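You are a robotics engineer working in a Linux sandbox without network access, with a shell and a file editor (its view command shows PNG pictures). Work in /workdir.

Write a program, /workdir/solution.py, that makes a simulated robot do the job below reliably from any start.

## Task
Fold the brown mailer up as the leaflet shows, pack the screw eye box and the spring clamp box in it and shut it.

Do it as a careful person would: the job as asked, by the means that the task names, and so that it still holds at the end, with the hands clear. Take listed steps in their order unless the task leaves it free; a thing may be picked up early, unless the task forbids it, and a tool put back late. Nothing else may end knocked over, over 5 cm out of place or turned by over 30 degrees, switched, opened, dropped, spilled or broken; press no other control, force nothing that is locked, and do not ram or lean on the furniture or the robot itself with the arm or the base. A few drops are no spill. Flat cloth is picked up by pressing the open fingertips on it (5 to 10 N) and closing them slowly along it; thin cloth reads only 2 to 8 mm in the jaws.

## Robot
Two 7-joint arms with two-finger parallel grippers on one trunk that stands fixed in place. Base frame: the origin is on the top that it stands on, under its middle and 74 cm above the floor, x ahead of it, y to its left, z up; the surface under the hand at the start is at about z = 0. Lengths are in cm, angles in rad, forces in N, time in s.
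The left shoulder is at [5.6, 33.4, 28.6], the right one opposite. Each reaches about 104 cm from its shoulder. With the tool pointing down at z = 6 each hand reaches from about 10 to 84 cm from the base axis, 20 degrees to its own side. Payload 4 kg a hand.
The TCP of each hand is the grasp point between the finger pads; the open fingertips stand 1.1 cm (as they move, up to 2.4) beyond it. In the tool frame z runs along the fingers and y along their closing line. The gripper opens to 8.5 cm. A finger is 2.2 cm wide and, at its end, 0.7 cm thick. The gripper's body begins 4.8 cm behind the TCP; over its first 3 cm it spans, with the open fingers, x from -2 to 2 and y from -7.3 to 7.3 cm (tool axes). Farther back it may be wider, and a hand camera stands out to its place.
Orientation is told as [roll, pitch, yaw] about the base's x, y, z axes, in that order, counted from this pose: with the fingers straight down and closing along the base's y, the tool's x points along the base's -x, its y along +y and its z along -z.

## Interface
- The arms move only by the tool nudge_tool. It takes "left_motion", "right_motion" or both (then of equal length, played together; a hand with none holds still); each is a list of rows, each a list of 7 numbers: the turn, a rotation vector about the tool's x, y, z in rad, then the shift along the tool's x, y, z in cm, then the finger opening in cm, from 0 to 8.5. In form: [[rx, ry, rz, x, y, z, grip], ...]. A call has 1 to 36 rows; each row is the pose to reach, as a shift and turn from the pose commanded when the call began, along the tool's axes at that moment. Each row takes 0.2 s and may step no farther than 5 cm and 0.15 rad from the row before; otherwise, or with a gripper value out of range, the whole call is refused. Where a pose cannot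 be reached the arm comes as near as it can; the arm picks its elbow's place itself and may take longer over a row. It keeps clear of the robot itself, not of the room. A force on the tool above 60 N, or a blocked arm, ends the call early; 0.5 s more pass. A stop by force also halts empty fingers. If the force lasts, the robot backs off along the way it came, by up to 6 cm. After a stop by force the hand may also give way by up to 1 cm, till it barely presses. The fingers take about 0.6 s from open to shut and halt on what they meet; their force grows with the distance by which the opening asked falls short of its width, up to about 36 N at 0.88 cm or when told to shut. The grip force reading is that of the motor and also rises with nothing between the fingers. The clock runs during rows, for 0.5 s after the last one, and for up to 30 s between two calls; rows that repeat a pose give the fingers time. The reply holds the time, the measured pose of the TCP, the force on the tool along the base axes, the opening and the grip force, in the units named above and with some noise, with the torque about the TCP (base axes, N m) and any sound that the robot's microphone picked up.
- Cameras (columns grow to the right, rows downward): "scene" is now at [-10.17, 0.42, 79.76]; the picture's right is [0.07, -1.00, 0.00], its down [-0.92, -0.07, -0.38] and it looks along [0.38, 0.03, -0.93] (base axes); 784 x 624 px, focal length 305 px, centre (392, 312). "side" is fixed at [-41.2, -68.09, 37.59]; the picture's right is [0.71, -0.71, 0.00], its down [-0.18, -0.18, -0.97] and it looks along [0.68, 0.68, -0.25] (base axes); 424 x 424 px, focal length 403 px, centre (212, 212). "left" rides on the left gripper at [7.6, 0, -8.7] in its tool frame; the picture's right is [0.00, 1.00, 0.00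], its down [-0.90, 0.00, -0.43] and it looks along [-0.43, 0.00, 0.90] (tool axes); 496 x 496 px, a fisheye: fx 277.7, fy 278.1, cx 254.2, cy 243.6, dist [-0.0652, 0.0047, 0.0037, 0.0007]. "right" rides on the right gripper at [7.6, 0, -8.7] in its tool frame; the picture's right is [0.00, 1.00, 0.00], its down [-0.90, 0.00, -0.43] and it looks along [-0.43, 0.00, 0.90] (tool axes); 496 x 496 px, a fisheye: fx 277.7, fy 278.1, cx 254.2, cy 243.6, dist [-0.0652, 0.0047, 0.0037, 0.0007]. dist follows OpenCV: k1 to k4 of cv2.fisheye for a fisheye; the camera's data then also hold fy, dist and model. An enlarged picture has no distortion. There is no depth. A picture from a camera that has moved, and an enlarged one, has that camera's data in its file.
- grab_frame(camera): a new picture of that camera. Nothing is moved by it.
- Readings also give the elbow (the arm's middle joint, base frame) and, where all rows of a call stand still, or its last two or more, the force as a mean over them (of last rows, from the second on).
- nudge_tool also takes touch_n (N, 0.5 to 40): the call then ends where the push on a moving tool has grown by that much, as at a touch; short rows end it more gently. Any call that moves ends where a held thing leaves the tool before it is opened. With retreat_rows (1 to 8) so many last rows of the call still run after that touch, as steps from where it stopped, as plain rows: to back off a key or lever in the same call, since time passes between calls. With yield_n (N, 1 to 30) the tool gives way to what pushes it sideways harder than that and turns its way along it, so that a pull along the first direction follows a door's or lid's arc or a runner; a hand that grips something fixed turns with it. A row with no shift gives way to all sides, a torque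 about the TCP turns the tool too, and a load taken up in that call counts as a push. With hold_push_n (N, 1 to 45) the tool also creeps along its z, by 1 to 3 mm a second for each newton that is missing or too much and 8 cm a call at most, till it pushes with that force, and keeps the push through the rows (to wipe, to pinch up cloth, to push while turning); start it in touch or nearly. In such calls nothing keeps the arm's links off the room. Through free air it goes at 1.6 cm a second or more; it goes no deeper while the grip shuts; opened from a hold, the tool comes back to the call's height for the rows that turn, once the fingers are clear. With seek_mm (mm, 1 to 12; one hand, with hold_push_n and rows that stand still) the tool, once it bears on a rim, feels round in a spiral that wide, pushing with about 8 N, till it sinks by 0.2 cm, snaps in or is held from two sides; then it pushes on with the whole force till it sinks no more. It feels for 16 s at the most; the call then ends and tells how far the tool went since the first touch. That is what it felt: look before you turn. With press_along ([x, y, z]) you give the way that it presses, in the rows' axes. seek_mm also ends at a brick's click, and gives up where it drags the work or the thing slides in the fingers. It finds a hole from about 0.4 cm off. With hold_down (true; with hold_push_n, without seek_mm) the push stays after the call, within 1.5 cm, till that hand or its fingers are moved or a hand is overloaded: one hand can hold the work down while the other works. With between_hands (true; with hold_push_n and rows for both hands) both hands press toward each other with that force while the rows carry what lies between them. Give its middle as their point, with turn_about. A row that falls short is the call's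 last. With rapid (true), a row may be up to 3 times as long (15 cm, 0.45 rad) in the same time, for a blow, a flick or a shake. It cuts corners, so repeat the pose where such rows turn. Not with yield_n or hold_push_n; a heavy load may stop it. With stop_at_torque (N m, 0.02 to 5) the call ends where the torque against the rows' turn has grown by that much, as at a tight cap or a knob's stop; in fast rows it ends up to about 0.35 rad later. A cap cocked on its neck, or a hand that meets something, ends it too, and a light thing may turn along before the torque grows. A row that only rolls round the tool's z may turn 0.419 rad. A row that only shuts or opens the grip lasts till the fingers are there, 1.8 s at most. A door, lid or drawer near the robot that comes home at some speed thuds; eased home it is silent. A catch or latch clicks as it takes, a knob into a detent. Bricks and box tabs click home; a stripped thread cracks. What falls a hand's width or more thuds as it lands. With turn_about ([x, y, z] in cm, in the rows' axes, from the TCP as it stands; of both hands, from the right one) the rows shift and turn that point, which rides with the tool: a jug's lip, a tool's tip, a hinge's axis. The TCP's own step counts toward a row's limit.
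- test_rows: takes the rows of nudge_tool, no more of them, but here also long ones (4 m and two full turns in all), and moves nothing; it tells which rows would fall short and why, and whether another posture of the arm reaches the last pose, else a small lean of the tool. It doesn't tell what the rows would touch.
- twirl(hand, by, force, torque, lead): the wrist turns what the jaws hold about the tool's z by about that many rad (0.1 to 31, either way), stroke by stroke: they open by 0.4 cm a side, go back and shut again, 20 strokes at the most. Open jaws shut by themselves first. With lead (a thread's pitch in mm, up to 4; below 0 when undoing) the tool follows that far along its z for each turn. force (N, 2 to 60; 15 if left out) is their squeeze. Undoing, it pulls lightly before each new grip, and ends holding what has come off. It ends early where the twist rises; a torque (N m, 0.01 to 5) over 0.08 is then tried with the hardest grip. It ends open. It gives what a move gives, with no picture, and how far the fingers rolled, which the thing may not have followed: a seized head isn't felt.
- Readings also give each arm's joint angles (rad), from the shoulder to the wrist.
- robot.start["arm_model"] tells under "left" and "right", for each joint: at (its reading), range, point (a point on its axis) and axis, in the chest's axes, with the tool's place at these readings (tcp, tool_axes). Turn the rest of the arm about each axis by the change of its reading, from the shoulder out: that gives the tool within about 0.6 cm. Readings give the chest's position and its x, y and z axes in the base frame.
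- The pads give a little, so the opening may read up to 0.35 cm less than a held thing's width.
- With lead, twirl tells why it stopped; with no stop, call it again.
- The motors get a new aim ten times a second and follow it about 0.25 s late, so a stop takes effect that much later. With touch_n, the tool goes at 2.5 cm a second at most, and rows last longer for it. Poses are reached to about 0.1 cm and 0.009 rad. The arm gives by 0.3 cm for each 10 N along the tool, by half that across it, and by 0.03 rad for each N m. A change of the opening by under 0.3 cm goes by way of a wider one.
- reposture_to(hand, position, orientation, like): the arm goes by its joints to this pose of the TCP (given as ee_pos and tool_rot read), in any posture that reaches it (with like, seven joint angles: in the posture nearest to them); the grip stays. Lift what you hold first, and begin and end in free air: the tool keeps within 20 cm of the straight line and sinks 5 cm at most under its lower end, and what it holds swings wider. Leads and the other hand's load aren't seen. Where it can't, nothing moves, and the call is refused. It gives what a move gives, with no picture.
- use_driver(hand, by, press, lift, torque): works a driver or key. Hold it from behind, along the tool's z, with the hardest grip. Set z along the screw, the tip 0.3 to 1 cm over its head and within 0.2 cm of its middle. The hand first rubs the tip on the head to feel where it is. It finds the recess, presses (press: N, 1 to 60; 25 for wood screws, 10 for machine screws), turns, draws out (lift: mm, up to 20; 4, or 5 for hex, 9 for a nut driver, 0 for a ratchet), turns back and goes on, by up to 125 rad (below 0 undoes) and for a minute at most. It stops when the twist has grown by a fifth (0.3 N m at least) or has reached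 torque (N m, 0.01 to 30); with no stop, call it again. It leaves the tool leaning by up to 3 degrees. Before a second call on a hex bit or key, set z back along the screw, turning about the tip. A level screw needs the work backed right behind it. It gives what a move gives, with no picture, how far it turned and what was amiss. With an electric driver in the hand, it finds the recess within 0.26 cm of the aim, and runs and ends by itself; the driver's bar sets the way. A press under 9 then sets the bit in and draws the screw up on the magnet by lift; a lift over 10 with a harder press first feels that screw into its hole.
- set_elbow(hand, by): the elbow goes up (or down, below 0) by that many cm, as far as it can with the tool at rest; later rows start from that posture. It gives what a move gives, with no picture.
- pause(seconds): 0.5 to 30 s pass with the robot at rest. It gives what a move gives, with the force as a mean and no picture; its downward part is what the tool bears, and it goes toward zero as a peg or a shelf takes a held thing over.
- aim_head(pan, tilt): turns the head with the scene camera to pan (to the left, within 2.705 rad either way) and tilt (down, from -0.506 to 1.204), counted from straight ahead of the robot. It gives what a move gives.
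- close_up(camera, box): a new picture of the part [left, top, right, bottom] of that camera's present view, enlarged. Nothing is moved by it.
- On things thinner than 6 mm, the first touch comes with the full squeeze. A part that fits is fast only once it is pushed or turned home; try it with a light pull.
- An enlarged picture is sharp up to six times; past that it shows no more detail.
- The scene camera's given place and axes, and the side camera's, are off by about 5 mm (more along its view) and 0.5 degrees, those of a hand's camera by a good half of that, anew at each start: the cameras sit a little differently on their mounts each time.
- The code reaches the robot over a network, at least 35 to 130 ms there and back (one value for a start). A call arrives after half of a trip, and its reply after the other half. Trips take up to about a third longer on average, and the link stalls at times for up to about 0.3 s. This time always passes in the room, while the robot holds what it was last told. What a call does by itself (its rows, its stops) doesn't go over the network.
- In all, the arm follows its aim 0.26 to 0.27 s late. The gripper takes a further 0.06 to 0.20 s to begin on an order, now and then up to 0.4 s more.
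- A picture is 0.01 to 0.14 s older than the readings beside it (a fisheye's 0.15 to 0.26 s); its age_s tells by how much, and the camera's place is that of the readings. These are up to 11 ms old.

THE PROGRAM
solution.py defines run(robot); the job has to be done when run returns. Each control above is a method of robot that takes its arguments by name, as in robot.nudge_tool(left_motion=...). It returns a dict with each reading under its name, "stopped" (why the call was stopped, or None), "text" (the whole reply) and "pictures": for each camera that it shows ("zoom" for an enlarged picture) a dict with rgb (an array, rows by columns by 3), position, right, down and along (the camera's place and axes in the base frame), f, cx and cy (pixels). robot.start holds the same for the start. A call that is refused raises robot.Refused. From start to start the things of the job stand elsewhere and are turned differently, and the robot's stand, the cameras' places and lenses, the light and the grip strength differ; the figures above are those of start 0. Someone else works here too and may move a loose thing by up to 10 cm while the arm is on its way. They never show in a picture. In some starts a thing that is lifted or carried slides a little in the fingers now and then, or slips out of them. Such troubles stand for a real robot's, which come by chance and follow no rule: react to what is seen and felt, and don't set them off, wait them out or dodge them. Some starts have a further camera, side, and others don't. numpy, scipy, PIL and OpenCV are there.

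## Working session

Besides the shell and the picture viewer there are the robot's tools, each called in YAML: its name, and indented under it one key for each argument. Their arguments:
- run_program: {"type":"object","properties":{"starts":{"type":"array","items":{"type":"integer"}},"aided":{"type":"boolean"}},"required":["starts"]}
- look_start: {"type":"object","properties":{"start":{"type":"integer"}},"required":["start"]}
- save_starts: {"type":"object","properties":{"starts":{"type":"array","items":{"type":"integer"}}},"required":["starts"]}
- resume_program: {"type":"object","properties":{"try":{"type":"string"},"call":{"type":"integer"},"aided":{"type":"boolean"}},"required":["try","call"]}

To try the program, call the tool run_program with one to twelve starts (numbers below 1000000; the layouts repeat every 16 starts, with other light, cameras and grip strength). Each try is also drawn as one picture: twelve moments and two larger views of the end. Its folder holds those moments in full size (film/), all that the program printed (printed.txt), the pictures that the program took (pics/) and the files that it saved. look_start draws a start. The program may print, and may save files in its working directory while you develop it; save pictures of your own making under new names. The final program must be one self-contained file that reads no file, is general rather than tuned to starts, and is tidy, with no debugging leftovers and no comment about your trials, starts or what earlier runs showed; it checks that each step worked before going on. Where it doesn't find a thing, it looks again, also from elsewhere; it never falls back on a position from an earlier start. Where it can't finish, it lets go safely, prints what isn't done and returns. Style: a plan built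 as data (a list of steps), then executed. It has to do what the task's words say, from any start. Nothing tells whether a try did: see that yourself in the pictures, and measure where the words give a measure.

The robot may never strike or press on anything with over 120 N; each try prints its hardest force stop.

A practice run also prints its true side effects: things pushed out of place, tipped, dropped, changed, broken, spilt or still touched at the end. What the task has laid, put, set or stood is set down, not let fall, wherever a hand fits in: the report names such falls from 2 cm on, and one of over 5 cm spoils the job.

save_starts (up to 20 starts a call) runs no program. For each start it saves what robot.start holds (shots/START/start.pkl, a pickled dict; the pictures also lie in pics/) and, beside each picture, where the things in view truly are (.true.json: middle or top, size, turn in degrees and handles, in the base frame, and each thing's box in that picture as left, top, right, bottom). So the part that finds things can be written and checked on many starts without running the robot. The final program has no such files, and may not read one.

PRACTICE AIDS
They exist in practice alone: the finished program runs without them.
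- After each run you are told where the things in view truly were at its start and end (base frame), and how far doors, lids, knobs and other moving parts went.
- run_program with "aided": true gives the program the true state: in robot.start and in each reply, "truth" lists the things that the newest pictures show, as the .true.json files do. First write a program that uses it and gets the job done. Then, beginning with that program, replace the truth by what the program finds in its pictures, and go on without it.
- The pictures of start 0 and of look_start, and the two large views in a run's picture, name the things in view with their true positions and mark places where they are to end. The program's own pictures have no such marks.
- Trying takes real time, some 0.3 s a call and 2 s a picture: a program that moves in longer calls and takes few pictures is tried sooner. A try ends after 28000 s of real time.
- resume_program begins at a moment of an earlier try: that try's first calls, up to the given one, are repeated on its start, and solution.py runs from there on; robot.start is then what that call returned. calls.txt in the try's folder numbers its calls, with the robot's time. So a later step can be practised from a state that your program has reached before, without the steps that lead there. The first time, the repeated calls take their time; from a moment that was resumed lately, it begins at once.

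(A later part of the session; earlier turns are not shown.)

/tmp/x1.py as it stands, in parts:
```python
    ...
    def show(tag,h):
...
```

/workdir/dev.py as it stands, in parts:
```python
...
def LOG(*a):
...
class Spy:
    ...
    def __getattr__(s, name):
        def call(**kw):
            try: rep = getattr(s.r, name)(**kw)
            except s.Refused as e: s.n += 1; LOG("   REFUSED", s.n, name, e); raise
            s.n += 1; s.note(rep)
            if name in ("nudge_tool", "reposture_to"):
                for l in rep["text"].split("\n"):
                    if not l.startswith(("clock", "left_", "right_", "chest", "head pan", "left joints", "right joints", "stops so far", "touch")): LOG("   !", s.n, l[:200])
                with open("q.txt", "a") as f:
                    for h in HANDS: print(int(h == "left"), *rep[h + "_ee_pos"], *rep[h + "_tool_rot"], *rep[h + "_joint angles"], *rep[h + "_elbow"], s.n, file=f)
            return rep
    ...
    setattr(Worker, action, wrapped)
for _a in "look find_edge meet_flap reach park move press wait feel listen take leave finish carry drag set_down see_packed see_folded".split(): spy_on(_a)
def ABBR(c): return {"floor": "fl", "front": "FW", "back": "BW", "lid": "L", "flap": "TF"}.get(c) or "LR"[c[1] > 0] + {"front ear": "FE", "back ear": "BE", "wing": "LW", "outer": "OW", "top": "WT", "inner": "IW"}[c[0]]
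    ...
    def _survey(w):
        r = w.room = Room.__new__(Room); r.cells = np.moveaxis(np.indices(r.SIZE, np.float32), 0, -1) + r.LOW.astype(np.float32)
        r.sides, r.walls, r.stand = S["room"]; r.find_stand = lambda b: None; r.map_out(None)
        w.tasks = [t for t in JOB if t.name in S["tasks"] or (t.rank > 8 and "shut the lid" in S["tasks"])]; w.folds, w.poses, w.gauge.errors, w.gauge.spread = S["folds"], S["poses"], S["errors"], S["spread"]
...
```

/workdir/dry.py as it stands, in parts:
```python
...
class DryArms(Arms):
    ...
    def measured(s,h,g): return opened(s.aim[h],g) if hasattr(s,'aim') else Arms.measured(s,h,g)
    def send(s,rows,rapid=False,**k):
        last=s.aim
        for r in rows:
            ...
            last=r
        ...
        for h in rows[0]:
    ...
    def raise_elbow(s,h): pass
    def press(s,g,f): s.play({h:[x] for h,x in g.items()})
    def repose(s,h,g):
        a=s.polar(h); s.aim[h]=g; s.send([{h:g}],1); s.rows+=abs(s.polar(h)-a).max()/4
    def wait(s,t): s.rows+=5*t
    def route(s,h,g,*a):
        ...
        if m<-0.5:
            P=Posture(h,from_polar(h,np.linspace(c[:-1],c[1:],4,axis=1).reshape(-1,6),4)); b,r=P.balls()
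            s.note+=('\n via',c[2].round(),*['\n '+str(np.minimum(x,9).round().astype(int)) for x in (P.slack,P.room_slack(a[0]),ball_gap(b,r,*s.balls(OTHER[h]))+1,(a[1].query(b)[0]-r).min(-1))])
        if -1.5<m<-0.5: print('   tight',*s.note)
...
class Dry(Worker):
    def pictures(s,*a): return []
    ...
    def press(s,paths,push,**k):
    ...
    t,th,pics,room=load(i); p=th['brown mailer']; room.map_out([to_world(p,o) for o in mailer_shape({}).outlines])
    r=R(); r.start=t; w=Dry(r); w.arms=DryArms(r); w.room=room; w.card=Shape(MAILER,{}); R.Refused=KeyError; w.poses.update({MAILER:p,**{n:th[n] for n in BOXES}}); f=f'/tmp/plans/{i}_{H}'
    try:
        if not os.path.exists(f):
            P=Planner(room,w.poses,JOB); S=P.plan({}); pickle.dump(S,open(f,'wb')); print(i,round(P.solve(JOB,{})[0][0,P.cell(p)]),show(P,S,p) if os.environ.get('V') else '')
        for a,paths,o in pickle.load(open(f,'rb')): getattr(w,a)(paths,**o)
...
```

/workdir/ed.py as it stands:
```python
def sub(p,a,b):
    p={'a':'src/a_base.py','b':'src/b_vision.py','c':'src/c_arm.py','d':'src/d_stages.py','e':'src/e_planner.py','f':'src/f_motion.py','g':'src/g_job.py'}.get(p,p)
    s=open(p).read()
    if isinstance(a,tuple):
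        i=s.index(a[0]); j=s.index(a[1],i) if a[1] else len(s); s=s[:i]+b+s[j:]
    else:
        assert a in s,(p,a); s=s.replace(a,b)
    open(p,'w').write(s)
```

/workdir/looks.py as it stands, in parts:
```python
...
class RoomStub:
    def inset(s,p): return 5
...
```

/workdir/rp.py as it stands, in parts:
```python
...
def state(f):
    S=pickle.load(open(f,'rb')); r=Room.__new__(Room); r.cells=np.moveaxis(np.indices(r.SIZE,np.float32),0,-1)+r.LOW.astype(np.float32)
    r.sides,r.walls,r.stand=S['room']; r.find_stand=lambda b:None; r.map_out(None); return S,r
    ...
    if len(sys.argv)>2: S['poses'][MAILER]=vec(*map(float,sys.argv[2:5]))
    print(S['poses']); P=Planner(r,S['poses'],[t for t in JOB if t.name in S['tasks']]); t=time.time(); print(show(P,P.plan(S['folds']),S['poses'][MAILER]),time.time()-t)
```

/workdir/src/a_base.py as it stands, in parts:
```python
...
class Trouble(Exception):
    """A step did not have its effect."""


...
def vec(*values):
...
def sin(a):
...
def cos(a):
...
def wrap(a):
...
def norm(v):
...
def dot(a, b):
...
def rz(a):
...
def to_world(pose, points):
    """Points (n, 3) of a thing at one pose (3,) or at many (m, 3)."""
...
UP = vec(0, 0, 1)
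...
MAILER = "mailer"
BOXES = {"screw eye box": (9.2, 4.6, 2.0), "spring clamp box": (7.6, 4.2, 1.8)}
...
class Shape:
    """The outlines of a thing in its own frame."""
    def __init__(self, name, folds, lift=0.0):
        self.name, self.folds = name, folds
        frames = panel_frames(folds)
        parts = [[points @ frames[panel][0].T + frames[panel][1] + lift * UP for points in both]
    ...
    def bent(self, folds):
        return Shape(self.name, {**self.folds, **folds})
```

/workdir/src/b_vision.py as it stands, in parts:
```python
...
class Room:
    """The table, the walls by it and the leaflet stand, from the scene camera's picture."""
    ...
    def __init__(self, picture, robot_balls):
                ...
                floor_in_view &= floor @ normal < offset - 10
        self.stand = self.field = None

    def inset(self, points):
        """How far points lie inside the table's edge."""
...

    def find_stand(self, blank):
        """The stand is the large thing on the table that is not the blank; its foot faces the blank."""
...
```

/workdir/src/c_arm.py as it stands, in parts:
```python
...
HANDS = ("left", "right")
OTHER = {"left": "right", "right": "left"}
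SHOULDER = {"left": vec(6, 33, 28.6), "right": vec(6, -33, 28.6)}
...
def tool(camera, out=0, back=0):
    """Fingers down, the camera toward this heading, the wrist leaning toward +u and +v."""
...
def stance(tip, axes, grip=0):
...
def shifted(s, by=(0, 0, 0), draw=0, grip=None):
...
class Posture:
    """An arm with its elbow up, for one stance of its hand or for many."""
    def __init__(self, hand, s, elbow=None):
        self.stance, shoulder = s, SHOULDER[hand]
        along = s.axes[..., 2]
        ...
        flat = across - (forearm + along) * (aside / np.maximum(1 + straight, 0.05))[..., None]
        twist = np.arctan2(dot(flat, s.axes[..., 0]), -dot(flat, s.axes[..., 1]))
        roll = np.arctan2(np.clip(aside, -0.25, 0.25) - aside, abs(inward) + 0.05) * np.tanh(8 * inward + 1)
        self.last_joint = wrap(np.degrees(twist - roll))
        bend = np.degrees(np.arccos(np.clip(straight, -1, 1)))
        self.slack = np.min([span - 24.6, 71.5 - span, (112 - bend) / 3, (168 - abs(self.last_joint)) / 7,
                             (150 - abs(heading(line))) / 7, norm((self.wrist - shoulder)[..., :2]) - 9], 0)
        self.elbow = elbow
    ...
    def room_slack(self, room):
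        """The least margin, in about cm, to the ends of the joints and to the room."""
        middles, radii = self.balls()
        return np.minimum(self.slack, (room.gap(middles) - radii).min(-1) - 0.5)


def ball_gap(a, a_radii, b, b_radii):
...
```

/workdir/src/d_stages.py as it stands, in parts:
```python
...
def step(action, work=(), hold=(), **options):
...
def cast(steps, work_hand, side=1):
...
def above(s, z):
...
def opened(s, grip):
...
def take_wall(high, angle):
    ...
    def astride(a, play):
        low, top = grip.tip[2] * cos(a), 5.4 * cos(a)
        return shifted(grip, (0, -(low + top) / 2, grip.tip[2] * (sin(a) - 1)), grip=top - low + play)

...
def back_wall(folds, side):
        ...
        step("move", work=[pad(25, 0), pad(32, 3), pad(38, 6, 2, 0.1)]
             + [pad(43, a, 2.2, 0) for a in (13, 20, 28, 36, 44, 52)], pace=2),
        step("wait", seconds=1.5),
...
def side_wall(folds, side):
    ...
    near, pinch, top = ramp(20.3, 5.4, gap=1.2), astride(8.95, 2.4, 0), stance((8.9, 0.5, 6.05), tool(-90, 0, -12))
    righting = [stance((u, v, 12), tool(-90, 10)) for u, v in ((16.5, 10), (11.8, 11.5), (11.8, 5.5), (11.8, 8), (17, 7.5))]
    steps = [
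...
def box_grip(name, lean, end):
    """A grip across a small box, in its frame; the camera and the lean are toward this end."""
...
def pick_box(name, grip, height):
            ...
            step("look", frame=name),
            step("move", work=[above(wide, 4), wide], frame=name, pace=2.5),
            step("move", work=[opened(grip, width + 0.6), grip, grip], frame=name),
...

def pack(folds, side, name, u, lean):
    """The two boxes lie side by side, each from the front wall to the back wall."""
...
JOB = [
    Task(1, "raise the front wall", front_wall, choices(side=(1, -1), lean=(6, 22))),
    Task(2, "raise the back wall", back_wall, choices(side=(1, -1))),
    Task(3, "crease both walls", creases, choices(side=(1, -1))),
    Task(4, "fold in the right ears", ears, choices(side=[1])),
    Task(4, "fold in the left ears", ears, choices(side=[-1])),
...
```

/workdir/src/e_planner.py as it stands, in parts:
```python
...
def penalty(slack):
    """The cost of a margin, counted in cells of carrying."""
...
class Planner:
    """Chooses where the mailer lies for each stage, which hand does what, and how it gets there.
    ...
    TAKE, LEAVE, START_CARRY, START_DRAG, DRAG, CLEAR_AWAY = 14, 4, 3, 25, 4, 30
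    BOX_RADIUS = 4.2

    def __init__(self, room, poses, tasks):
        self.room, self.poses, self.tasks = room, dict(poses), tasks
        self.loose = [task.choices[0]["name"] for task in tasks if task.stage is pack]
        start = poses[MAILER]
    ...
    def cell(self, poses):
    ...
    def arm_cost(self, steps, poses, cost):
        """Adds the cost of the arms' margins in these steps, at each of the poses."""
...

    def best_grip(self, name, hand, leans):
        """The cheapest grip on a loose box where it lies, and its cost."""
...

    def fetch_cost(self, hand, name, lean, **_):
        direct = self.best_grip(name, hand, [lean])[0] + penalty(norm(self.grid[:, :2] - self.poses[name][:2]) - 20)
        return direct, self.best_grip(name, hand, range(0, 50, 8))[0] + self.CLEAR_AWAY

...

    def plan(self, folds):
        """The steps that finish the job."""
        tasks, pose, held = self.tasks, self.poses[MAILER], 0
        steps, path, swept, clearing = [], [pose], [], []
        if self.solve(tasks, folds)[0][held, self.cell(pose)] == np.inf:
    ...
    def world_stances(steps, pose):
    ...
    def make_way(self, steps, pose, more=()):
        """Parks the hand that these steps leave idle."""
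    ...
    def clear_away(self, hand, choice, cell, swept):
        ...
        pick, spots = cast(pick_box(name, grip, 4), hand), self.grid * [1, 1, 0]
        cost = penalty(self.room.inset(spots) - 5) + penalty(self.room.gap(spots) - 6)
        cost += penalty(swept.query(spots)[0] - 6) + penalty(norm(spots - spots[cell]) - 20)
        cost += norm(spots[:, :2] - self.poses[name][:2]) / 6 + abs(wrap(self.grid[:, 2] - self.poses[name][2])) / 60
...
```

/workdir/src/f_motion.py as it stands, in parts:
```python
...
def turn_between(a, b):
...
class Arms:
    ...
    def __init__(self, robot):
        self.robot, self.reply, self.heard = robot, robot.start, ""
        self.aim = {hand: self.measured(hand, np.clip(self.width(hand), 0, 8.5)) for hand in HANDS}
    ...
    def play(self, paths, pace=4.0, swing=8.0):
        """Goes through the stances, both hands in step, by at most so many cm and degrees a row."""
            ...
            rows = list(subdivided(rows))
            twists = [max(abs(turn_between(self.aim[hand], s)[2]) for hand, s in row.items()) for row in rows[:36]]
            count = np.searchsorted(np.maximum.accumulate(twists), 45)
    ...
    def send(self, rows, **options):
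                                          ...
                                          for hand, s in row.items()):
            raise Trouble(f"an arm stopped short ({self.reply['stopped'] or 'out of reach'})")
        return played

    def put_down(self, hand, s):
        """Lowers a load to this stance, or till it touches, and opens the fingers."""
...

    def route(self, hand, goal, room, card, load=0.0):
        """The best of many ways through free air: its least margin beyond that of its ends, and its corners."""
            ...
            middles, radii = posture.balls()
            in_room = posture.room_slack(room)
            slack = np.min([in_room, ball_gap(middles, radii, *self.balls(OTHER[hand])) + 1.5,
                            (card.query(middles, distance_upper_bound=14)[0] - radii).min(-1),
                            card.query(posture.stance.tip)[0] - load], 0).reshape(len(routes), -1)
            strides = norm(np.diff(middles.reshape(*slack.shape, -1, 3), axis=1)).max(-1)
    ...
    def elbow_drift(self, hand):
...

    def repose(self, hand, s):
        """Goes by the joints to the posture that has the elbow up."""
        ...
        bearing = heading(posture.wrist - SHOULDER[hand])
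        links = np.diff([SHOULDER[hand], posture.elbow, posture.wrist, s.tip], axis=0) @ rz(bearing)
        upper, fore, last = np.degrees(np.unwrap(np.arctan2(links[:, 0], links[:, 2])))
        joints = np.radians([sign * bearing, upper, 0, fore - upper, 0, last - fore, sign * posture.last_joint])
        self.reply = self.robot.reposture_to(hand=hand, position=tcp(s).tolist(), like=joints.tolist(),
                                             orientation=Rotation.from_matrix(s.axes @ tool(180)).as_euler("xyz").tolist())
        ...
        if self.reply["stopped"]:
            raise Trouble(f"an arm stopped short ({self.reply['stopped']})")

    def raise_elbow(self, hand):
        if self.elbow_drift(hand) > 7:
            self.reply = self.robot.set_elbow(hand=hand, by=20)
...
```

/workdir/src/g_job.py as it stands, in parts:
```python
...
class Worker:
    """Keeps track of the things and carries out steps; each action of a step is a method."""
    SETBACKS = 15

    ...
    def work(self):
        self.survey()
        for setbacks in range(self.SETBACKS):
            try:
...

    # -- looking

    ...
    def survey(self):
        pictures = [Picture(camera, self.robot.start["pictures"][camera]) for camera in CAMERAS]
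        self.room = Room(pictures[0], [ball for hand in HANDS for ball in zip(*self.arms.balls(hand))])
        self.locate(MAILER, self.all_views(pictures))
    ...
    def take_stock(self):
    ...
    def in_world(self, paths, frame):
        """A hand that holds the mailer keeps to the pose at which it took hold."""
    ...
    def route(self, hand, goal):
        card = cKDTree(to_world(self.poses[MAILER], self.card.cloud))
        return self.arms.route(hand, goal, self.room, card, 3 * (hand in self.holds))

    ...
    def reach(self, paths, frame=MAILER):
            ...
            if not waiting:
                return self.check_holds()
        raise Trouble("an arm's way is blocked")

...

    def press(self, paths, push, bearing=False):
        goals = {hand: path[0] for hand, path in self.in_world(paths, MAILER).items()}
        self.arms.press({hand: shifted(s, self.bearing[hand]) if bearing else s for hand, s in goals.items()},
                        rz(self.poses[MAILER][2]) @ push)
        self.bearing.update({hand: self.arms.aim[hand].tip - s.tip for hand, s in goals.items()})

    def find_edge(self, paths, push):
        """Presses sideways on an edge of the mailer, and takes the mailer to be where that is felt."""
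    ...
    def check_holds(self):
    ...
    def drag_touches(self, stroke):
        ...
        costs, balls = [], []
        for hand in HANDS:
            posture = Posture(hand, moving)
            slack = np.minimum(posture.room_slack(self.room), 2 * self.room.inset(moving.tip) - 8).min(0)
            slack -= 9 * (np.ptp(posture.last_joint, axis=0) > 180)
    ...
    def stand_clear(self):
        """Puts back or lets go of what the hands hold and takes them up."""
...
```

```bash
cd /workdir && ./ln 067 53 305 335 200; python3 qq.py 067_start53 307 316; sed -n 306,316p runs/067_start53/calls.txt; ./ln 067 60 308 335 200;  python3 qq.py 067_start60 312 319;  sed -n 312,320p runs/067_start60/calls.txt; grep -a "set_down" runs/06[67]*/log.txt | sed -E 's/ +/ /g' | cut -c1-130
```

```text
#305 look err[0.1 0 -0.4] 110/111,0.00
#306 L[-1.3 0 0.3] g7.3 
#307 L[-1.2 -0 0.4] F[0 1 -2] g4.6 
#308 L[-1.3 0.1 4.1] g4.6 
#308 take L[-1.3 0.1 4.1] g4.6 gf21 
 ! 311 heard: thud
 ! 312 stopped in row 1 (left hand): the held thing left the tool; the commanded pose is now the measured one
TROUBLE 315 pack the screw eye box feel the screw eye box is not between the fingers
#315 feel L[-3.2 -3.7 8.8] g3.6 
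#315 reach L[-3.2 -3.7 8.8] g3.6 
 seen/true LWT 90/80 LIW 90/99
#327 reach L[-1.5 -0 7.1] g7.3 
#330 look err[-0.1 -0 0] 91/98,0.00
#331 L[-1.6 0 1.4] F[3 -5 26] g7.6 
#332 L[-1.8 0 1.3] F[-1 -1 22] g4.6 
#333 L[-1.8 -0 3.9] g4.6 err[-0.5 -0 1] 
#333 take L[-1.8 -0 3.9] g4.6 gf20 err[-0.5 -0 1] 
#334 reach L[-8 -23.9 4] g4.6 gf20 
 ! 340 stopped in row 9 (left hand): the force on the tool changed by as much as was asked; the commanded pose now lies on the row's line, as far along as the tool got
307 nudge l [58.2 56.2  2.6] j7 -51/-54 drift 0 r [21.8 10.5 27. ] j7 140/141 drift 1 gap 17.4/17.3
308 nudge l [58.2 56.1  6.4] j7 -51/-54 drift 0 gap 17.1/17.1
309 nudge l [58.3 56.2 17.5] j7 -52/-55 drift 0 gap 16.4/16.4
310 repos l [45.7 45.9 17.3] j7 -8/-8 drift 0 gap 14.1/13.9
311 repos l [32.1 38.3 17.3] j7 36/38 drift 1 gap 13.9/14.1
312 nudge gap 13.9/13.9
313 nudge r [21.7 10.3 27.1] j7 140/140 drift 1 gap 14.0/13.9
314 repos l [34.8 32.1 17.3] j7 123/130 drift 1 gap 12.6/12.8
315 nudge l [34.9 32.2 11.1] j7 121/129 drift 1 gap 11.7/12.4
316 nudge l [34.6 32.5 17.7] j7 122/129 drift 1 gap 12.8/13.1
306 567.1 s nudge_tool
307 568.3 s nudge_tool
308 569.5 s nudge_tool
309 571.2 s nudge_tool
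310 574.3 s reposture_to
311 577.3 s reposture_to
312 578.2 s nudge_tool
313 579.0 s nudge_tool
314 584.2 s reposture_to
315 585.5 s nudge_tool
316 587.5 s nudge_tool
#311 reach R[1.4 -0 7.1] g6.8 
#314 look err[0.1 0.1 -0.1] 102/106,0.00
#315 R[-1.7 3.7 1.7] F[-1 -9 24] g7.4 err[-2.9 4.2 -0.1] 
#316 R[-2.2 0.8 0.8] F[-1 0 4] g3.5 err[-3.5 0.8 0.9] 
 ! 317 stopped in row 2 (right hand): the held thing left the tool; the commanded pose is now the measured one
#318 R[-2.2 0.8 4] g3.2 err[-3.6 0.9 -0.1] 
TROUBLE 318 pack the spring clamp box feel the spring clamp box is not between the fingers
#318 feel R[-45.2 -25.8 4] g3.2 
#318 take R[-2.2 0.8 4] g3.2 err[-3.6 0.9 -0.1] 
#326 reach R[1.6 -0.3 6.7] g6.8 
#329 look err[0 0 -0.3] 101/106,0.00
#330 R[1.5 -0 0.4] g6.8 
#331 R[1.5 -0 0.4] g4.2 
#332 R[1.5 0 4] F[1 0 -2] g4.2 
#332 take R[1.5 0 4] F[1 0 -2] g4.2 gf24 
315 nudge r [ 49.7 -31.3   3.2] j7 -97/-121 drift 7 gap 55.1/59.5
316 nudge r [ 49.8 -31.9   3. ] j7 -97/-127 drift 6 gap 55.1/59.4
317 nudge r [ 49.9 -32.    4.5] j7 -98/-129 drift 5 gap 54.8/58.7
318 nudge l [23.6 54.2 27. ] j7 127/121 drift 4 r [ 49.7 -31.9   6.2] j7 -98/-128 drift 5 gap 54.5/58.4
319 nudge r [ 48.4 -32.8  12.5] j7 -102/-128 drift 3 gap 53.8/56.5
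312 556.5 s grab_frame
313 556.6 s grab_frame
314 556.7 s grab_frame
315 558.1 s nudge_tool
316 559.3 s nudge_tool
317 560.4 s nudge_tool
318 561.3 s nudge_tool
319 563.3 s nudge_tool
320 564.3 s nudge_tool
runs/066_start32/log.txt:#27 t65 set_down R[34. 36.5 0.4] F[ 0 -1 0] g6.2 4/8,0.36
runs/066_start34/log.txt:#28 t70 set_down L[ 49. -22.1 1.2] F[0 0 0] g6.7 24/24,0.24
runs/066_start34/log.txt:#308 t502 set_down L[-2.8 -1.3 1.4] F[0 0 0] g5.2 0/0,0.15
runs/066_start34/log.txt:#340 t538 set_down R[ 3.1 -1.5 1.1] F[0 0 2] g4.8 0/0,0.16
runs/066_start35/log.txt:#347 t586 set_down L[-2.5 -1.2 0.5] F[-1 0 0] g5.2 0/0,0.25
runs/066_start35/log.txt:#374 t615 set_down R[ 2.9 -1.2 0.5] F[0 0 0] g4.8 0/0,0.02
runs/066_start36/log.txt:#27 t64 set_down L[31.3 -1.1 0.6] F[0 0 0] g6.6 2/8,0.34
runs/066_start36/log.txt:#411 t666 set_down L[-2.5 -1.1 0.9] F[0 0 0] g5.3 0/0,0.17
runs/066_start36/log.txt:#442 t701 set_down L[ 2.6 -1.1 0.5] F[ 0 -1 0] g4.8 err[-0.6 0.2 -1. ] 0/0,0.07
runs/066_start37/log.txt:#20 t55 set_down R[-42.9 16. 0.2] F[0 0 0] g6.2 4/6,0.29
runs/066_start37/log.txt:#295 t508 set_down L[-2.4 -1.1 0.4] F[ 0 -1 0] g5.2 0/0,0.26
runs/066_start37/log.txt:#335 t557 set_down R[ 3. -0.9 0.7] F[0 1 1] g4.8 0/0,0.17
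runs/066_start38/log.txt:#28 t63 set_down R[ 35.6 -33.2 0.7] F[0 0 0] g6.6 err[-0.5 0.1 0.1] 2/8,0.34
runs/066_start38/log.txt:#56 t104 set_down L[ 50.9 -30.8 0.8] F[0 0 0] g6.2 err[-0.5 0.1 0.1] 4/10,0.50
runs/066_start38/log.txt:#310 t530 set_down R[-2.7 -1. 1. ] F[0 1 0] g5.3 0/0,0.16
runs/066_start38/log.txt:#340 t567 set_down L[ 2.7 -1.2 0.4] F[-2 0 1] g4.8 err[-0.7 0.1 -0.9] 0/0,0.08
runs/066_start39/log.txt:#271 t489 set_down R[-2.8 -1.2 0.8] F[0 0 1] g5.2 0/0,0.25
runs/066_start39/log.txt:#294 t512 set_down R[ 2.9 -0.9 0.7] F[2 1 1] g4.8 0/0,0.13
runs/066_start40/log.txt:#278 t497 set_down R[-2.3 -1.4 0.9] F[0 0 0] g5.2 0/0,0.17
runs/066_start40/log.txt:#314 t543 set_down R[ 2.6 -1.2 1. ] F[0 0 0] g4.8 0/0,0.08
runs/066_start43/log.txt:#29 t63 set_down R[ 6.1 -35. 0.6] F[0 1 0] g6.7 2/10,0.35
runs/066_start43/log.txt:#309 t542 set_down R[-2.7 -1.2 0.8] F[ 0 0 -1] g5.2 0/0,0.14
runs/066_start43/log.txt:#339 t576 set_down R[ 2.5 -1. 0.7] F[-2 -1 0] g4.8 err[-0.7 0.2 -1.5] 0/0,0.03
runs/066_start47/log.txt:#30 t74 set_down R[-13.1 -46.3 0.6] F[-1 1 1] g6.7 4/8,0.37
runs/066_start47/log.txt:#55 t118 set_down L[37. -7.8 0.6] F[0 0 0] g6.3 2/6,0.37
runs/066_start47/log.txt:#325 t556 set_down R[-2.4 -1.1 1.3] F[0 0 0] g5.2 0/0,0.24
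runs/066_start47/log.txt:#358 t591 set_down L[ 2.7 -0.9 0.8] F[0 0 0] g4.8 err[-0.8 0.2 -1.9] 0/0,0.06
runs/067_start48/log.txt:#21 t54 set_down R[53.4 32.4 0.2] F[0 0 1] g6.2 err[ 0.1 0.5 -0.2] 2/6,0.30
runs/067_start48/log.txt:#394 t671 set_down L[-2.7 -1.1 1. ] F[0 0 0] g5.2 0/0,0.18
runs/067_start48/log.txt:#427 t708 set_down R[ 2.7 -1. 0.8] F[0 0 1] g4.8 0/0,0.06
runs/067_start49/log.txt:#248 t458 set_down R[-2.6 -1.4 0.4] F[ 0 1 -1] g5.2 0/0,0.17
runs/067_start49/log.txt:#272 t484 set_down R[ 3. -1.5 1. ] F[-1 0 0] g4.8 err[-0.5 -0. -1.2] 0/0,0.00
runs/067_start50/log.txt:#27 t70 set_down L[-25.6 15.7 0.7] F[0 0 0] g6.6 2/8,0.46
runs/067_start50/log.txt:#269 t503 set_down L[-2.4 -1.4 0.8] F[0 0 0] g5.2 0/0,0.06
runs/067_start50/log.txt:#301 t542 set_down R[ 2.8 -1.2 0.9] F[ 0 0 -1] g4.8 0/0,0.04
runs/067_start53/log.txt:#21 t54 set_down R[-25.7 20.2 -0. ] F[-1 2 3] g6.3 4/6,0.27
runs/067_start53/log.txt:#341 t621 set_down L[ -8.1 -23.8 1.4] F[0 1 0] g6.6 0/0,0.48
runs/067_start53/log.txt:#379 t675 set_down L[-2.3 -1.1 0.4] F[-1 0 0] g5.2 0/0,0.17
runs/067_start53/log.txt:#409 t715 set_down L[ 2.6 -1.2 0.9] F[0 0 1] g4.8 err[-0.6 0.1 -0.7] 0/0,0.00
runs/067_start57/log.txt:#28 t64 set_down R[ 48.8 -15. 0.3] F[0 0 1] g6.6 2/10,0.34
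runs/067_start58/log.txt:#28 t64 set_down L[-40.8 17.9 0.2] F[0 1 0] g6.6 8/10,0.27
runs/067_start58/log.txt:#49 t90 set_down L[-51.4 33.1 0.6] F[1 0 0] g6.2 4/8,0.42
runs/067_start58/log.txt:#310 t557 set_down L[-2.6 -0.8 0.6] F[1 0 1] g5.2 0/0,0.23
runs/067_start58/log.txt:#343 t600 set_down L[ 2.7 -0.9 0.8] F[ 0 -1 0] g4.8 err[-0.7 0.4 -2.3] 0/0,0.06
runs/067_start60/log.txt:#28 t65 set_down R[-34. -27.8 0.4] F[0 1 0] g6.2 2/6,0.29
runs/067_start60/log.txt:#299 t540 set_down R[-2.5 -0.9 0.9] F[0 1 0] g5.2 0/0,0.18
runs/067_start60/log.txt:#348 t598 set_down R[ 2.8 -1. 0.5] F[-1 0 0] g4.8 err[-0.7 0.2 -0.6] 0/0,0.14
runs/067_start61/log.txt:#236 t430 set_down R[-2.5 -1.3 1. ] F[ 0 -1 0] g5.2 0/0,0.15
runs/067_start61/log.txt:#267 t469 set_down L[ 2.9 -1.3 1. ] F[-1 -1 0] g4.8 0/0,0.03
runs/067_start62/log.txt:#28 t64 set_down R[ 42.3 -20.6 0.5] F[1 0 0] g6.6 2/8,0.31
runs/067_start62/log.txt:#308 t551 set_down R[-2.7 -1.4 0.8] F[1 0 2] g5.2 0/0,0.07
runs/067_start62/log.txt:#337 t583 set_down R[ 2.7 -1.3 0.9] F[ 0 -1 0] g4.8 err[-0.5 0. -1.7] 0/0,0.00
runs/067_start63/log.txt:#29 t74 set_down R[-14.8 -44.9 1.3] F[0 0 1] g6.6 16/26,0.22
runs/067_start63/log.txt:#54 t120 set_down L[37.1 -8. 0.4] F[0 1 0] g6.2 2/6,0.35
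runs/067_start63/log.txt:#373 t686 set_down R[-2.6 -1.1 0.7] F[0 2 0] g5.2 0/0,0.24
runs/067_start63/log.txt:#406 t728 set_down L[ 3. -0.7 0.7] F[0 0 1] g4.8 err[-0.5 0.6 -3.2] 0/0,0.08
```

```bash
cd /workdir && ls runs/067_start49/pics | wc -l; ls runs/067_start49/pics | head -8; grep -n grab runs/067_start49/calls.txt | awk -F: '{print NR, $2}' | awk '$2>=240 && $2<=272'; cat vv
```

```text
176
000_left.json
000_left.png
000_right.json
000_right.png
000_scene.json
000_scene.png
000_side.json
000_side.png
47 240 449.9 s grab_frame
48 241 450.0 s grab_frame
49 242 450.4 s grab_frame
50 243 450.6 s grab_frame
51 244 450.7 s grab_frame
52 250 460.3 s grab_frame
53 251 460.5 s grab_frame
54 252 460.6 s grab_frame
55 256 467.3 s grab_frame
56 257 467.5 s grab_frame
57 258 467.6 s grab_frame
58 263 475.9 s grab_frame
59 264 476.1 s grab_frame
60 265 476.3 s grab_frame
61 266 476.6 s grab_frame
62 267 476.8 s grab_frame
63 268 476.9 s grab_frame
#!/bin/bash
# ./vv RUN_start:CALL ... : stacked overlays
i=0; for a in "$@"; do python3 vw.py ${a%:*} ${a#*:} $M | cut -c1-${W:-110}; cp v/o.png /tmp/o$i.png; i=$((i+1)); done
python3 -c "
import cv2,numpy as np
cv2.imwrite('v/o.png',cv2.resize(np.vstack([cv2.imread(f'/tmp/o{i}.png') for i in range($i)]),None,fx=${K:-0.75},fy=${K:-0.75},interpolation=cv2.INTER_AREA))"
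```

```bash
cd /workdir && cat vw.py | head -30; ls runs/067_start49/pics | grep png | sed -n 48,68p | tr '\n' ' '; python3 - <<'EOF'
import cv2,numpy as np,glob
f=sorted(glob.glob('/workdir/runs/067_start49/pics/*right.png'))
g=sorted(glob.glob('/workdir/runs/067_start57/pics/*right.png'))
ims=[cv2.imread(x) for x in (f[17],f[21],g[3],g[2])]
cv2.imwrite('/workdir/v/o.png',np.hstack(ims))
EOF
```

```text
# python3 vw.py RUN CALL : overlay of the look that ended at this call
exec(open('off.py').read())
def pics_at(d,n):
    P=[]
    for c in CAMERAS:
        f=[x for x in sorted(glob.glob(f'{d}/pics/*_{c}.png')) if n==0 or '/000_' not in x][max(n-1,0)]
        j=json.load(open(f[:-3]+'json')); j['rgb']=cv2.imread(f)[...,::-1]; P.append(Picture(c,j))
    return P
def draw(P,g,shape,pose,out='v/o.png',masks=False):
    T=[]
    for p in P:
        im=np.ascontiguousarray(p.data['rgb'][...,::-1]); e=g.error(p); c=p.project(to_world(pose,np.zeros((1,3))),e)[0]
        if masks: im=im.copy(); im[p.masks['table']]=(0,160,0); im[p.masks[shape.name]]=(0,140,255)
        k,o=(1,vec(0,0)) if p.camera!='scene' else (2.5,c-99)
        im=cv2.warpAffine(im,np.array([[k,0,-k*o[0]],[0,k,-k*o[1]]]),(496,496))
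        for q in shape.outlines: cv2.polylines(im,[np.rint((p.project(to_world(pose,q),e)-o)*k).astype(np.int32)],True,(255,255,0),1)
        for s in g.edges(p,e,shape,pose,0.6)[2]: cv2.circle(im,tuple(np.rint((s-o)*k).astype(int).tolist()),2,(0,0,255),-1)
        T.append(im)
    cv2.imwrite(out,np.hstack(T)); return np.hstack(T)
if __name__=='__main__':
    d='runs/'+sys.argv[1]; n=sys.argv[2]; L=pickle.load(open(f'{d}/look{n}.pkl','rb')); g=Gauge(); g.errors,g.spread=L['errors'],L['spread']
    P=pics_at(d,L['k']); sh=mailer_shape(L['folds']) if L['name']==MAILER else box_shape(L['name'])
    f=g.fit(P,sh,L['last'] if L['last'] is not None else L['true']); print(L['last'],L['true'],f and (f[0],{k:round(v) for k,v in f[1].folds.items()}),g.quality); draw(P,g,f[1] if f else sh,f[0] if f else L['true'] if L['true'][0]==L['true'][0] else L['last'],masks=len(sys.argv)>3)
261_left.png 262_right.png 270_scene.png 271_left.png 272_right.png 273_scene.png 274_left.png 275_right.png 281_scene.png 282_left.png 283_right.png 287_scene.png 288_left.png 289_right.png 294_scene.png 295_left.png 296_right.png 297_scene.png 298_left.png 299_right.png 305_scene.png 
```

View /workdir/v/o.png

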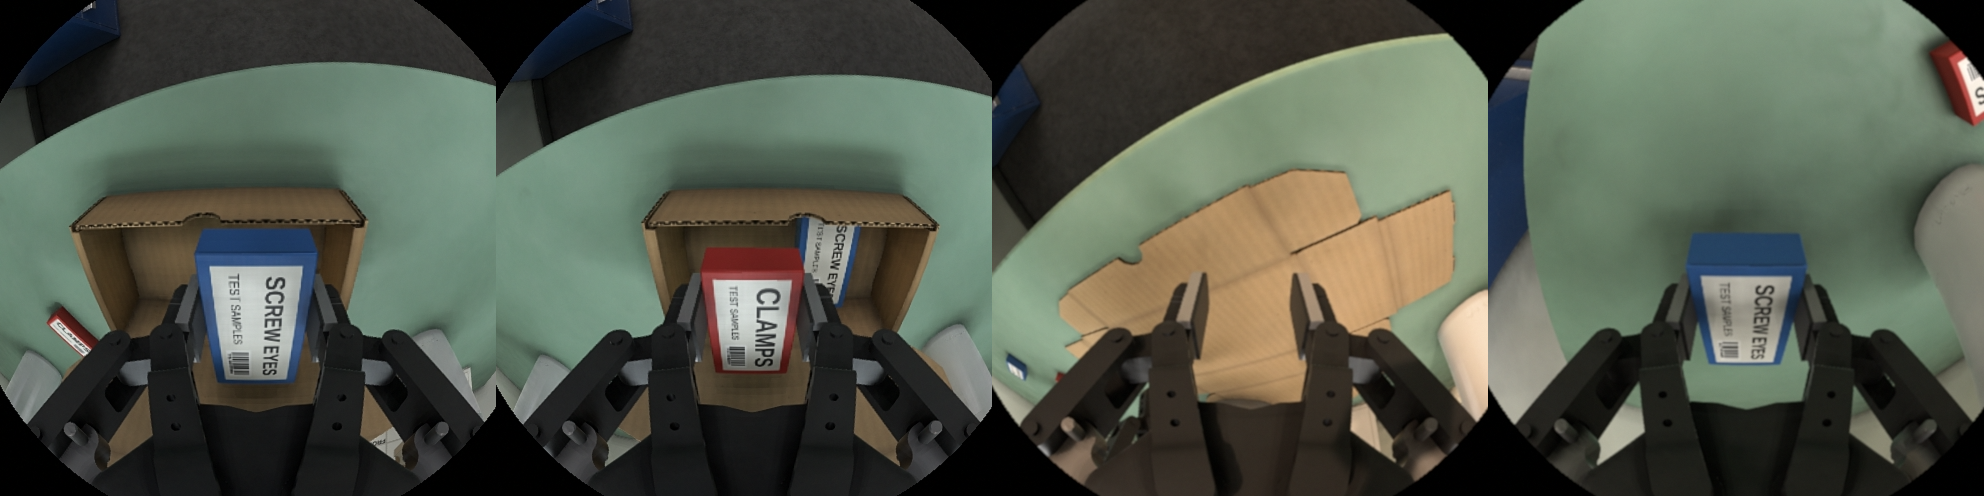

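```bash
cd /workdir && cat > /tmp/e2.py <<'EOF'
from ed import sub
sub('a','self.name, self.folds = name, folds\n','self.name, self.folds, self.lift = name, folds, lift\n')
sub('a','Shape(self.name, {**self.folds, **folds})','Shape(self.name, {**self.folds, **folds}, self.lift)')
sub('a','''    """A step did not have its effect."""
''','''    """A step did not have its effect. Snags are the stances, by hand, that an arm did not get to."""

    def __init__(self, message, snags=None):
        super().__init__(message)
        self.snags = snags or {}
''')
sub('b','        self.stand = self.field = None\n','        self.stand = self.field = None\n        self.snags = []\n')
sub('b','''    def find_stand(self, blank):''','''    def wall_gap(self, point):
        return min((offset - point @ normal for normal, offset in self.walls), default=99)

    def find_stand(self, blank):''')
sub('c','self.stance, shoulder = s, SHOULDER[hand]','self.hand, self.stance, shoulder = hand, s, SHOULDER[hand]')
sub('c',('        twist = np.arctan2(dot(flat','        self.slack = np.min'),'''        twist = np.arctan2(dot(flat, s.axes[..., 0]), -dot(flat, s.axes[..., 1]))
        roll = np.arctan2(np.clip(aside, -0.06, 0.06) - aside, abs(inward) + 0.08) * np.tanh(8 * inward + 1)
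        bend = np.degrees(np.arccos(np.clip(straight, -1, 1)))
        self.roll, self.bend = np.degrees(roll), bend * np.sign(8 * inward + 1)
        self.last_joint = wrap(np.degrees(twist - roll))
''')
sub('c','''        """The least margin, in about cm, to the ends of the joints and to the room."""
        middles, radii = self.balls()
        return np.minimum(self.slack, (room.gap(middles) - radii).min(-1) - 0.5)
''','''        """The least margin, in about cm, to the ends of the joints, to the room and to where the arm has snagged."""
        middles, radii = self.balls()
        snags = [norm(self.wrist - snag.wrist) / 3 - 0.8 for snag in room.snags if snag.hand == self.hand]
        return np.min([self.slack, (room.gap(middles) - radii).min(-1) - 0.5, *snags], 0)
''')
sub('f',('        links = np.diff([SHOULDER','        self.reply = self.robot.reposture_to'),'''        links = np.diff([SHOULDER[hand], posture.elbow, posture.wrist], axis=0) @ rz(bearing)
        upper, fore = np.degrees(np.unwrap(np.arctan2(links[:, 0], links[:, 2])))
        joints = np.radians([sign * bearing, upper, 0, fore - upper,
                             sign * posture.roll, posture.bend, sign * posture.last_joint])
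''')
sub('f','self.robot, self.reply, self.heard = robot, robot.start, ""','self.robot, self.reply, self.heard, self.room = robot, robot.start, "", None')
sub('f',('            twists = [max(abs(turn','    def send('),'''            count, twist = self.safe_stretch(rows[:36])
            rows = rows[self.send(rows[:count], rapid=pace > 5 or swing > 8.5):]
            for hand in paths if twist > 8 else ():
                self.raise_elbow(hand)

    def safe_stretch(self, rows):
        """A hand's twist draws its elbow aside. Gives how many rows may be played before that is seen to, and their twist."""
        twists = {hand: np.maximum.accumulate([abs(turn_between(self.aim[hand], row[hand])[2]) for row in rows])
                  for hand in rows[0]}
        count = min(np.searchsorted(twists[hand], np.clip(1.5 * self.elbow_room(hand), 12, 45)) for hand in twists)
        count = max(count, 1)
        return count, max(twist[count - 1] for twist in twists.values())

''')
sub('f','''    def repose(self, hand, s):''','''    def elbow_room(self, hand):
        return self.room.wall_gap(vec(*self.reply[hand + "_elbow"])) - 7

    def repose(self, hand, s):''')
sub('f','if self.elbow_drift(hand) > 7:','if self.elbow_drift(hand) > np.clip(self.elbow_room(hand) / 2, 4, 7):')
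sub('f','''raise Trouble(f"an arm stopped short ({self.reply['stopped'] or 'out of reach'})")''','''raise Trouble(f"an arm stopped short ({self.reply['stopped'] or 'out of reach'})",
                          {hand: s for hand, s in row.items() if hand + " hand" in text})''')
sub('f','''raise Trouble(f"an arm stopped short ({self.reply['stopped']})")''','''raise Trouble(f"an arm stopped short ({self.reply['stopped']})", {hand: s})''')
sub('f','def route(self, hand, goal, room, card, load=0.0):','def route(self, hand, goal, card, loaded):')
sub('f','in_room = posture.room_slack(room)\n','''in_room, tips = posture.room_slack(self.room), posture.stance.tip
            load = np.minimum(card.query(tips)[0] - 3, self.room.inset(tips) / 2 + 1) if loaded else in_room
''')
sub('f','''.min(-1),
                            card.query(posture.stance.tip)[0] - load], 0).reshape(len(routes), -1)''','''.min(-1), load], 0)
            slack = slack.reshape(len(routes), -1)''')
sub('g','return self.arms.route(hand, goal, self.room, card, 3 * (hand in self.holds))','return self.arms.route(hand, goal, card, hand in self.holds)')
sub('g','        self.room = Room(pictures[0], [ball for hand in HANDS for ball in zip(*self.arms.balls(hand))])','''        arms = [ball for hand in HANDS for ball in zip(*self.arms.balls(hand))]
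        self.room = self.arms.room = Room(pictures[0], arms)''')
sub('g',('        for setbacks in range','    # -- looking'),'''        for attempt in range(self.ATTEMPTS):
            try:
                if attempt:
                    self.stand_clear()
                    self.take_stock()
                for action, paths, options in Planner(self.room, self.poses, self.tasks, self.folds).plan():
                    getattr(self, action)(paths, **options)
            except (Trouble, self.robot.Refused) as trouble:
                print(f"A setback: {trouble}.")
                self.room.snags += [Posture(hand, s) for hand, s in getattr(trouble, "snags", {}).items()]
            if not self.tasks:
                return

''')
sub('g','SETBACKS = 15','ATTEMPTS = 16')
sub('g','''                return self.check_holds()
        raise Trouble("an arm's way is blocked")''','''                return self.check_holds()
        raise Trouble("an arm's way is blocked", {hand: goals[hand]})''')
sub('g','''        for hand in HANDS:
            now, hold = self''','''        for hand in HANDS:
            self.arms.raise_elbow(hand)
            now, hold = self''')
sub('g','''    def find_edge(''','''    def go_astride(self, paths, frame):
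        """Lowers the open fingers round a box, and stops if they meet anything."""
        (hand, (goal,)), = self.in_world(paths, frame).items()
        if self.arms.lower(hand, goal, 3, 0, 9) and self.arms.aim[hand].tip[2] > goal.tip[2] + 0.5:
            raise Trouble(f"the fingers did not get round the {frame}")

    def find_edge(''')
sub('f',('    def put_down(','    def press('),'''    def lower(self, hand, s, start, end, force):
        """Sinks from one height above this stance to another. Tells whether a touch has ended that early."""
        self.play({hand: [shifted(s, start * UP)]}, pace=1.5)
        self.send([{hand: shifted(s, z * UP)} for z in np.linspace(start, end, 13)[1:]], touch_n=force)
        return bool(self.reply["stopped"])

    def put_down(self, hand, s):
        """Lowers a load to this stance, or till it touches, and opens the fingers."""
        holding = opened(s, self.aim[hand].grip)
        self.lower(hand, holding, 2.4, -0.2, 6)
        self.play({hand: [opened(self.measured(hand, holding.grip), s.grip)] * 4})

''')
sub('d','''step("move", work=[above(wide, 4), wide], frame=name, pace=2.5),''','''step("go_astride", work=wide, frame=name),''')
sub('d','''def pack(folds''','''def slide_box(name, way, camera, lean):
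    """Draws a box toward this heading under the shut fingertips."""
    top = stance((0, 0, BOXES[name][2] + 1.1 * sin(lean)), rz(way) @ tool(camera, lean))
    end = shifted(top, rz(way) @ vec(7, 0, 0))
    return [step("reach", work=above(top, 7), frame=name),
            step("look", frame=name),
            step("move", work=shifted(top, UP), frame=name),
            step("press", work=top, frame=name, push=(0, 0, -5)),
            step("move", work=[end, above(end, 7)], frame=name, pace=1, bearing=True)]


def pack(folds''')
sub('g','''    def press(self, paths, push, bearing=False):
        goals = {hand: path[0] for hand, path in self.in_world(paths, MAILER).items()}''','''    def press(self, paths, push, frame=MAILER, bearing=False):
        goals = {hand: path[0] for hand, path in self.in_world(paths, frame).items()}''')
sub('g','rz(self.poses[MAILER][2]) @ push)','rz(self.poses[frame][2]) @ push)')
sub('d','grip=top - low + play)','grip=max(top - low + play, 1))')
sub('d','(11.8, 11.5), (11.8, 5.5)','(11.8, 11.5), (11.8, 5.9)')
sub('d','(13, 20, 28, 36, 44, 52)','(13, 20, 28, 36, 44, 50, 56)')
# planner
sub('e','''    def __init__(self, room, poses, tasks):
        self.room, self.poses, self.tasks = room, dict(poses), tasks
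''','''    def __init__(self, room, poses, tasks, folds):
        self.room, self.poses, self.tasks, self.folds = room, dict(poses), tasks, folds
''')
sub('e','''    BOX_RADIUS = 4.2
''','''    BOX_RADIUS, AWKWARD_GRIP, LEANS = 4.2, 20, range(0, 50, 8)
''')
sub('e',('    def best_grip(','    def fetch_cost('),'''    def clutter(self, name):
        """What stands up from the table round a box: the card and the other box."""
        card = to_world(self.poses[MAILER], Shape(MAILER, self.folds).cloud)
        boxes = [to_world(self.poses[other], Shape(other, {}).cloud) for other in self.loose if other != name]
        return cKDTree(np.vstack([card[card[:, 2] > 1], *boxes]))

    def cheapest(self, name, options):
        """Of ways to handle a loose box, each a cost and steps: the least cost with that of the margins, and its index."""
        pose, clutter, costs = self.poses[name], self.clutter(name), []
        for cost, steps in options:
            balls = [Posture(hand, s).balls() for hand, s in self.world_stances(steps, pose)]
            gap = min((clutter.query(middles)[0] - radii).min() for middles, radii in balls)
            costs.append(self.arm_cost(steps, pose[None], vec(cost + penalty(1 + 4 * gap)))[0])
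        return min(costs), np.argmin(costs)

    def best_grip(self, name, hand, leans):
        """The cost of the cheapest grip on a loose box where it lies, and that grip."""
        ways = list(itertools.product(leans, (0, 180)))
        cost, best = self.cheapest(name, [(lean / 10, cast(pick_box(name, box_grip(name, lean, end), 9), hand))
                                          for lean, end in ways])
        return cost, box_grip(name, *ways[best])

    def draw_out(self, name):
        """Steps that slide a box out of a place where it cannot be gripped."""
        options = []
        for way in range(0, 360, 30):
            end = to_world(self.poses[name], [(7 * cos(way), 7 * sin(way), 1)])[0]
            free = min(self.room.gap(end), self.room.inset(end), self.clutter(name).query(end)[0], 14)
            options += [(norm(end - vec(25, 0, 0)) - 8 * free, cast(slide_box(name, way, camera, lean), hand))
                        for camera, lean, hand in itertools.product(range(0, 360, 90), (0, 15, 30), HANDS)]
        cost, best = self.cheapest(name, options)
        if cost == np.inf:
            raise Trouble(f"the {name} is out of reach")
        return self.make_way(options[best][1], self.poses[name]) + options[best][1]

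''')
sub('e','hand, range(0, 50, 8))','hand, self.LEANS)')
sub('e','''    def plan(self, folds):
        """The steps that finish the job."""
        tasks, pose, held = self.tasks, self.poses[MAILER], 0
''','''    def plan(self):
        """The steps that finish the job, or else those that must come before it can be planned."""
        for name in self.loose:
            if min(self.best_grip(name, hand, self.LEANS)[0] for hand in HANDS) > self.AWKWARD_GRIP:
                return self.draw_out(name)
        tasks, folds, pose, held = self.tasks, self.folds, self.poses[MAILER], 0
''')
sub('e','penalty(self.room.gap(spots) - 6)\n','penalty(self.room.gap(spots) / 3 - 2)\n')
sub('dry.py',"P=Planner(room,w.poses,JOB); S=P.plan({});","P=Planner(room,w.poses,JOB,{}); G=[round(P.best_grip(n,h,P.LEANS)[0],0) for n in BOXES for h in HANDS]; S=P.plan();")
sub('dry.py',"P.cell(p)]),show","P.cell(p)]),*G,show")
sub('dry.py',"w.room=room;","w.room=w.arms.room=room;")
sub('dry.py',"ball_gap(b,r,*s.balls(OTHER[h]))+1,(a[1].query","ball_gap(b,r,*s.balls(OTHER[h]))+1,(a[0].query"); sub('dry.py','P.room_slack(a[0])','P.room_slack(s.room)')
sub('dry.py',"    def wait(s,t)","    def lower(s,h,g,*a): s.play({h:[g]})\n    def wait(s,t)")
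sub('rp.py',"if t.name in S['tasks']]); t=time.time(); print(show(P,P.plan(S['folds'])","if t.name in S['tasks']],S['folds']); t=time.time(); print(show(P,P.plan()")
sub('dev.py','r = w.room = Room.__new__(Room);','r = w.room = w.arms.room = Room.__new__(Room); r.snags = [];')
sub('rp.py','r=Room.__new__(Room);','r=Room.__new__(Room); r.snags=[];')
sub('dev.py','see_packed see_folded".split','see_packed see_folded go_astride".split')
sub('dev.py','if name in ("nudge_tool", "reposture_to"):','if name in ("nudge_tool", "reposture_to", "set_elbow"):')
sub('dev.py','s.n += 1; LOG("   REFUSED"','LOG("   REFUSED"')
sub('dev.py','"stops so far", "touch")','"stops so far", "touch", "hardest press")')
EOF
python3 - < /tmp/e2.py && time ./dr $(seq 0 15)
```

```text
1 327 inf 1.0 3.0 1.0 
   tight right -1.5 [ -72.   35.   32. -108.    0.   -0.] [ 34.  35.   4. -93.  -3.   5.] 
 via [ -19.   27.   18. -100.   -2.    3.] 
 [9 9 9 9 9 9 9 9 9 9 9 9 9 9 9 9] 
 [5 5 5 5 5 5 5 5 5 4 5 5 5 5 4 5] 
 [ 9  9  9  9  9  9  9  9  9  9  9 -1 -1 -1 -1 -2] 
 [9 9 9 9 9 9 9 9 9 9 9 8 8 6 5 4]
1 ok 417.0 s
0 611 3.0 3.0 3.0 2.0 
0 ok 559.0 s
2 330 8.0 8.0 5.0 1.0 
2 ok 478.0 s
3 419 0.0 inf 16.0 1.0 
3 ok 493.0 s
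5 488 0.0 inf 2.0 0.0 
   tight right -1.3 [ 100.   46.   25. -140.    0.    0.] [  71.   57.   17. -170.    0.   -0.] 
 via [  86.   44.   21. -155.    0.    0.] 
 [4 4 4 4 4 3 3 2 2 1 0 0 0 0 0 0] 
 [4 4 4 4 4 3 3 2 2 1 0 0 0 0 0 0] 
 [ 9  9  9  9  9  9  9  8  8  4  1 -2 -2 -2 -2 -2] 
 [9 9 9 9 9 9 9 9 9 9 6 3 3 3 3 3]
5 ok 566.0 s
4 849 3.0 78.0 4.0 46.0 
4 ok 648.0 s
6 555 243.0 3.0 21.0 176.0 
6 ok 20.0 s
7 376 13.0 1.0 6.0 1.0 
7 ok 421.0 s
8 415 inf 2.0 9.0 4.0 
8 ok 479.0 s
9 475 31.0 2.0 12.0 5.0 
9 ok 554.0 s
10 525 0.0 inf 3.0 1.0 
10 ok 550.0 s
11 535 154.0 3.0 3.0 2.0 
11 ok 506.0 s
12 621 7.0 4.0 59.0 2.0 
12 ok 530.0 s
13 494 inf 3.0 43.0 56.0 
13 ok 26.0 s
14 523 41.0 2.0 3.0 2.0 
14 ok 526.0 s
15 765 4.0 6.0 2.0 4.0 
15 ok 555.0 s
real	2m48.723s
user	5m12.311s
sys	0m11.186s
```

```bash
cd /workdir; ./mk 1 3
```

```text
21:23:15
```

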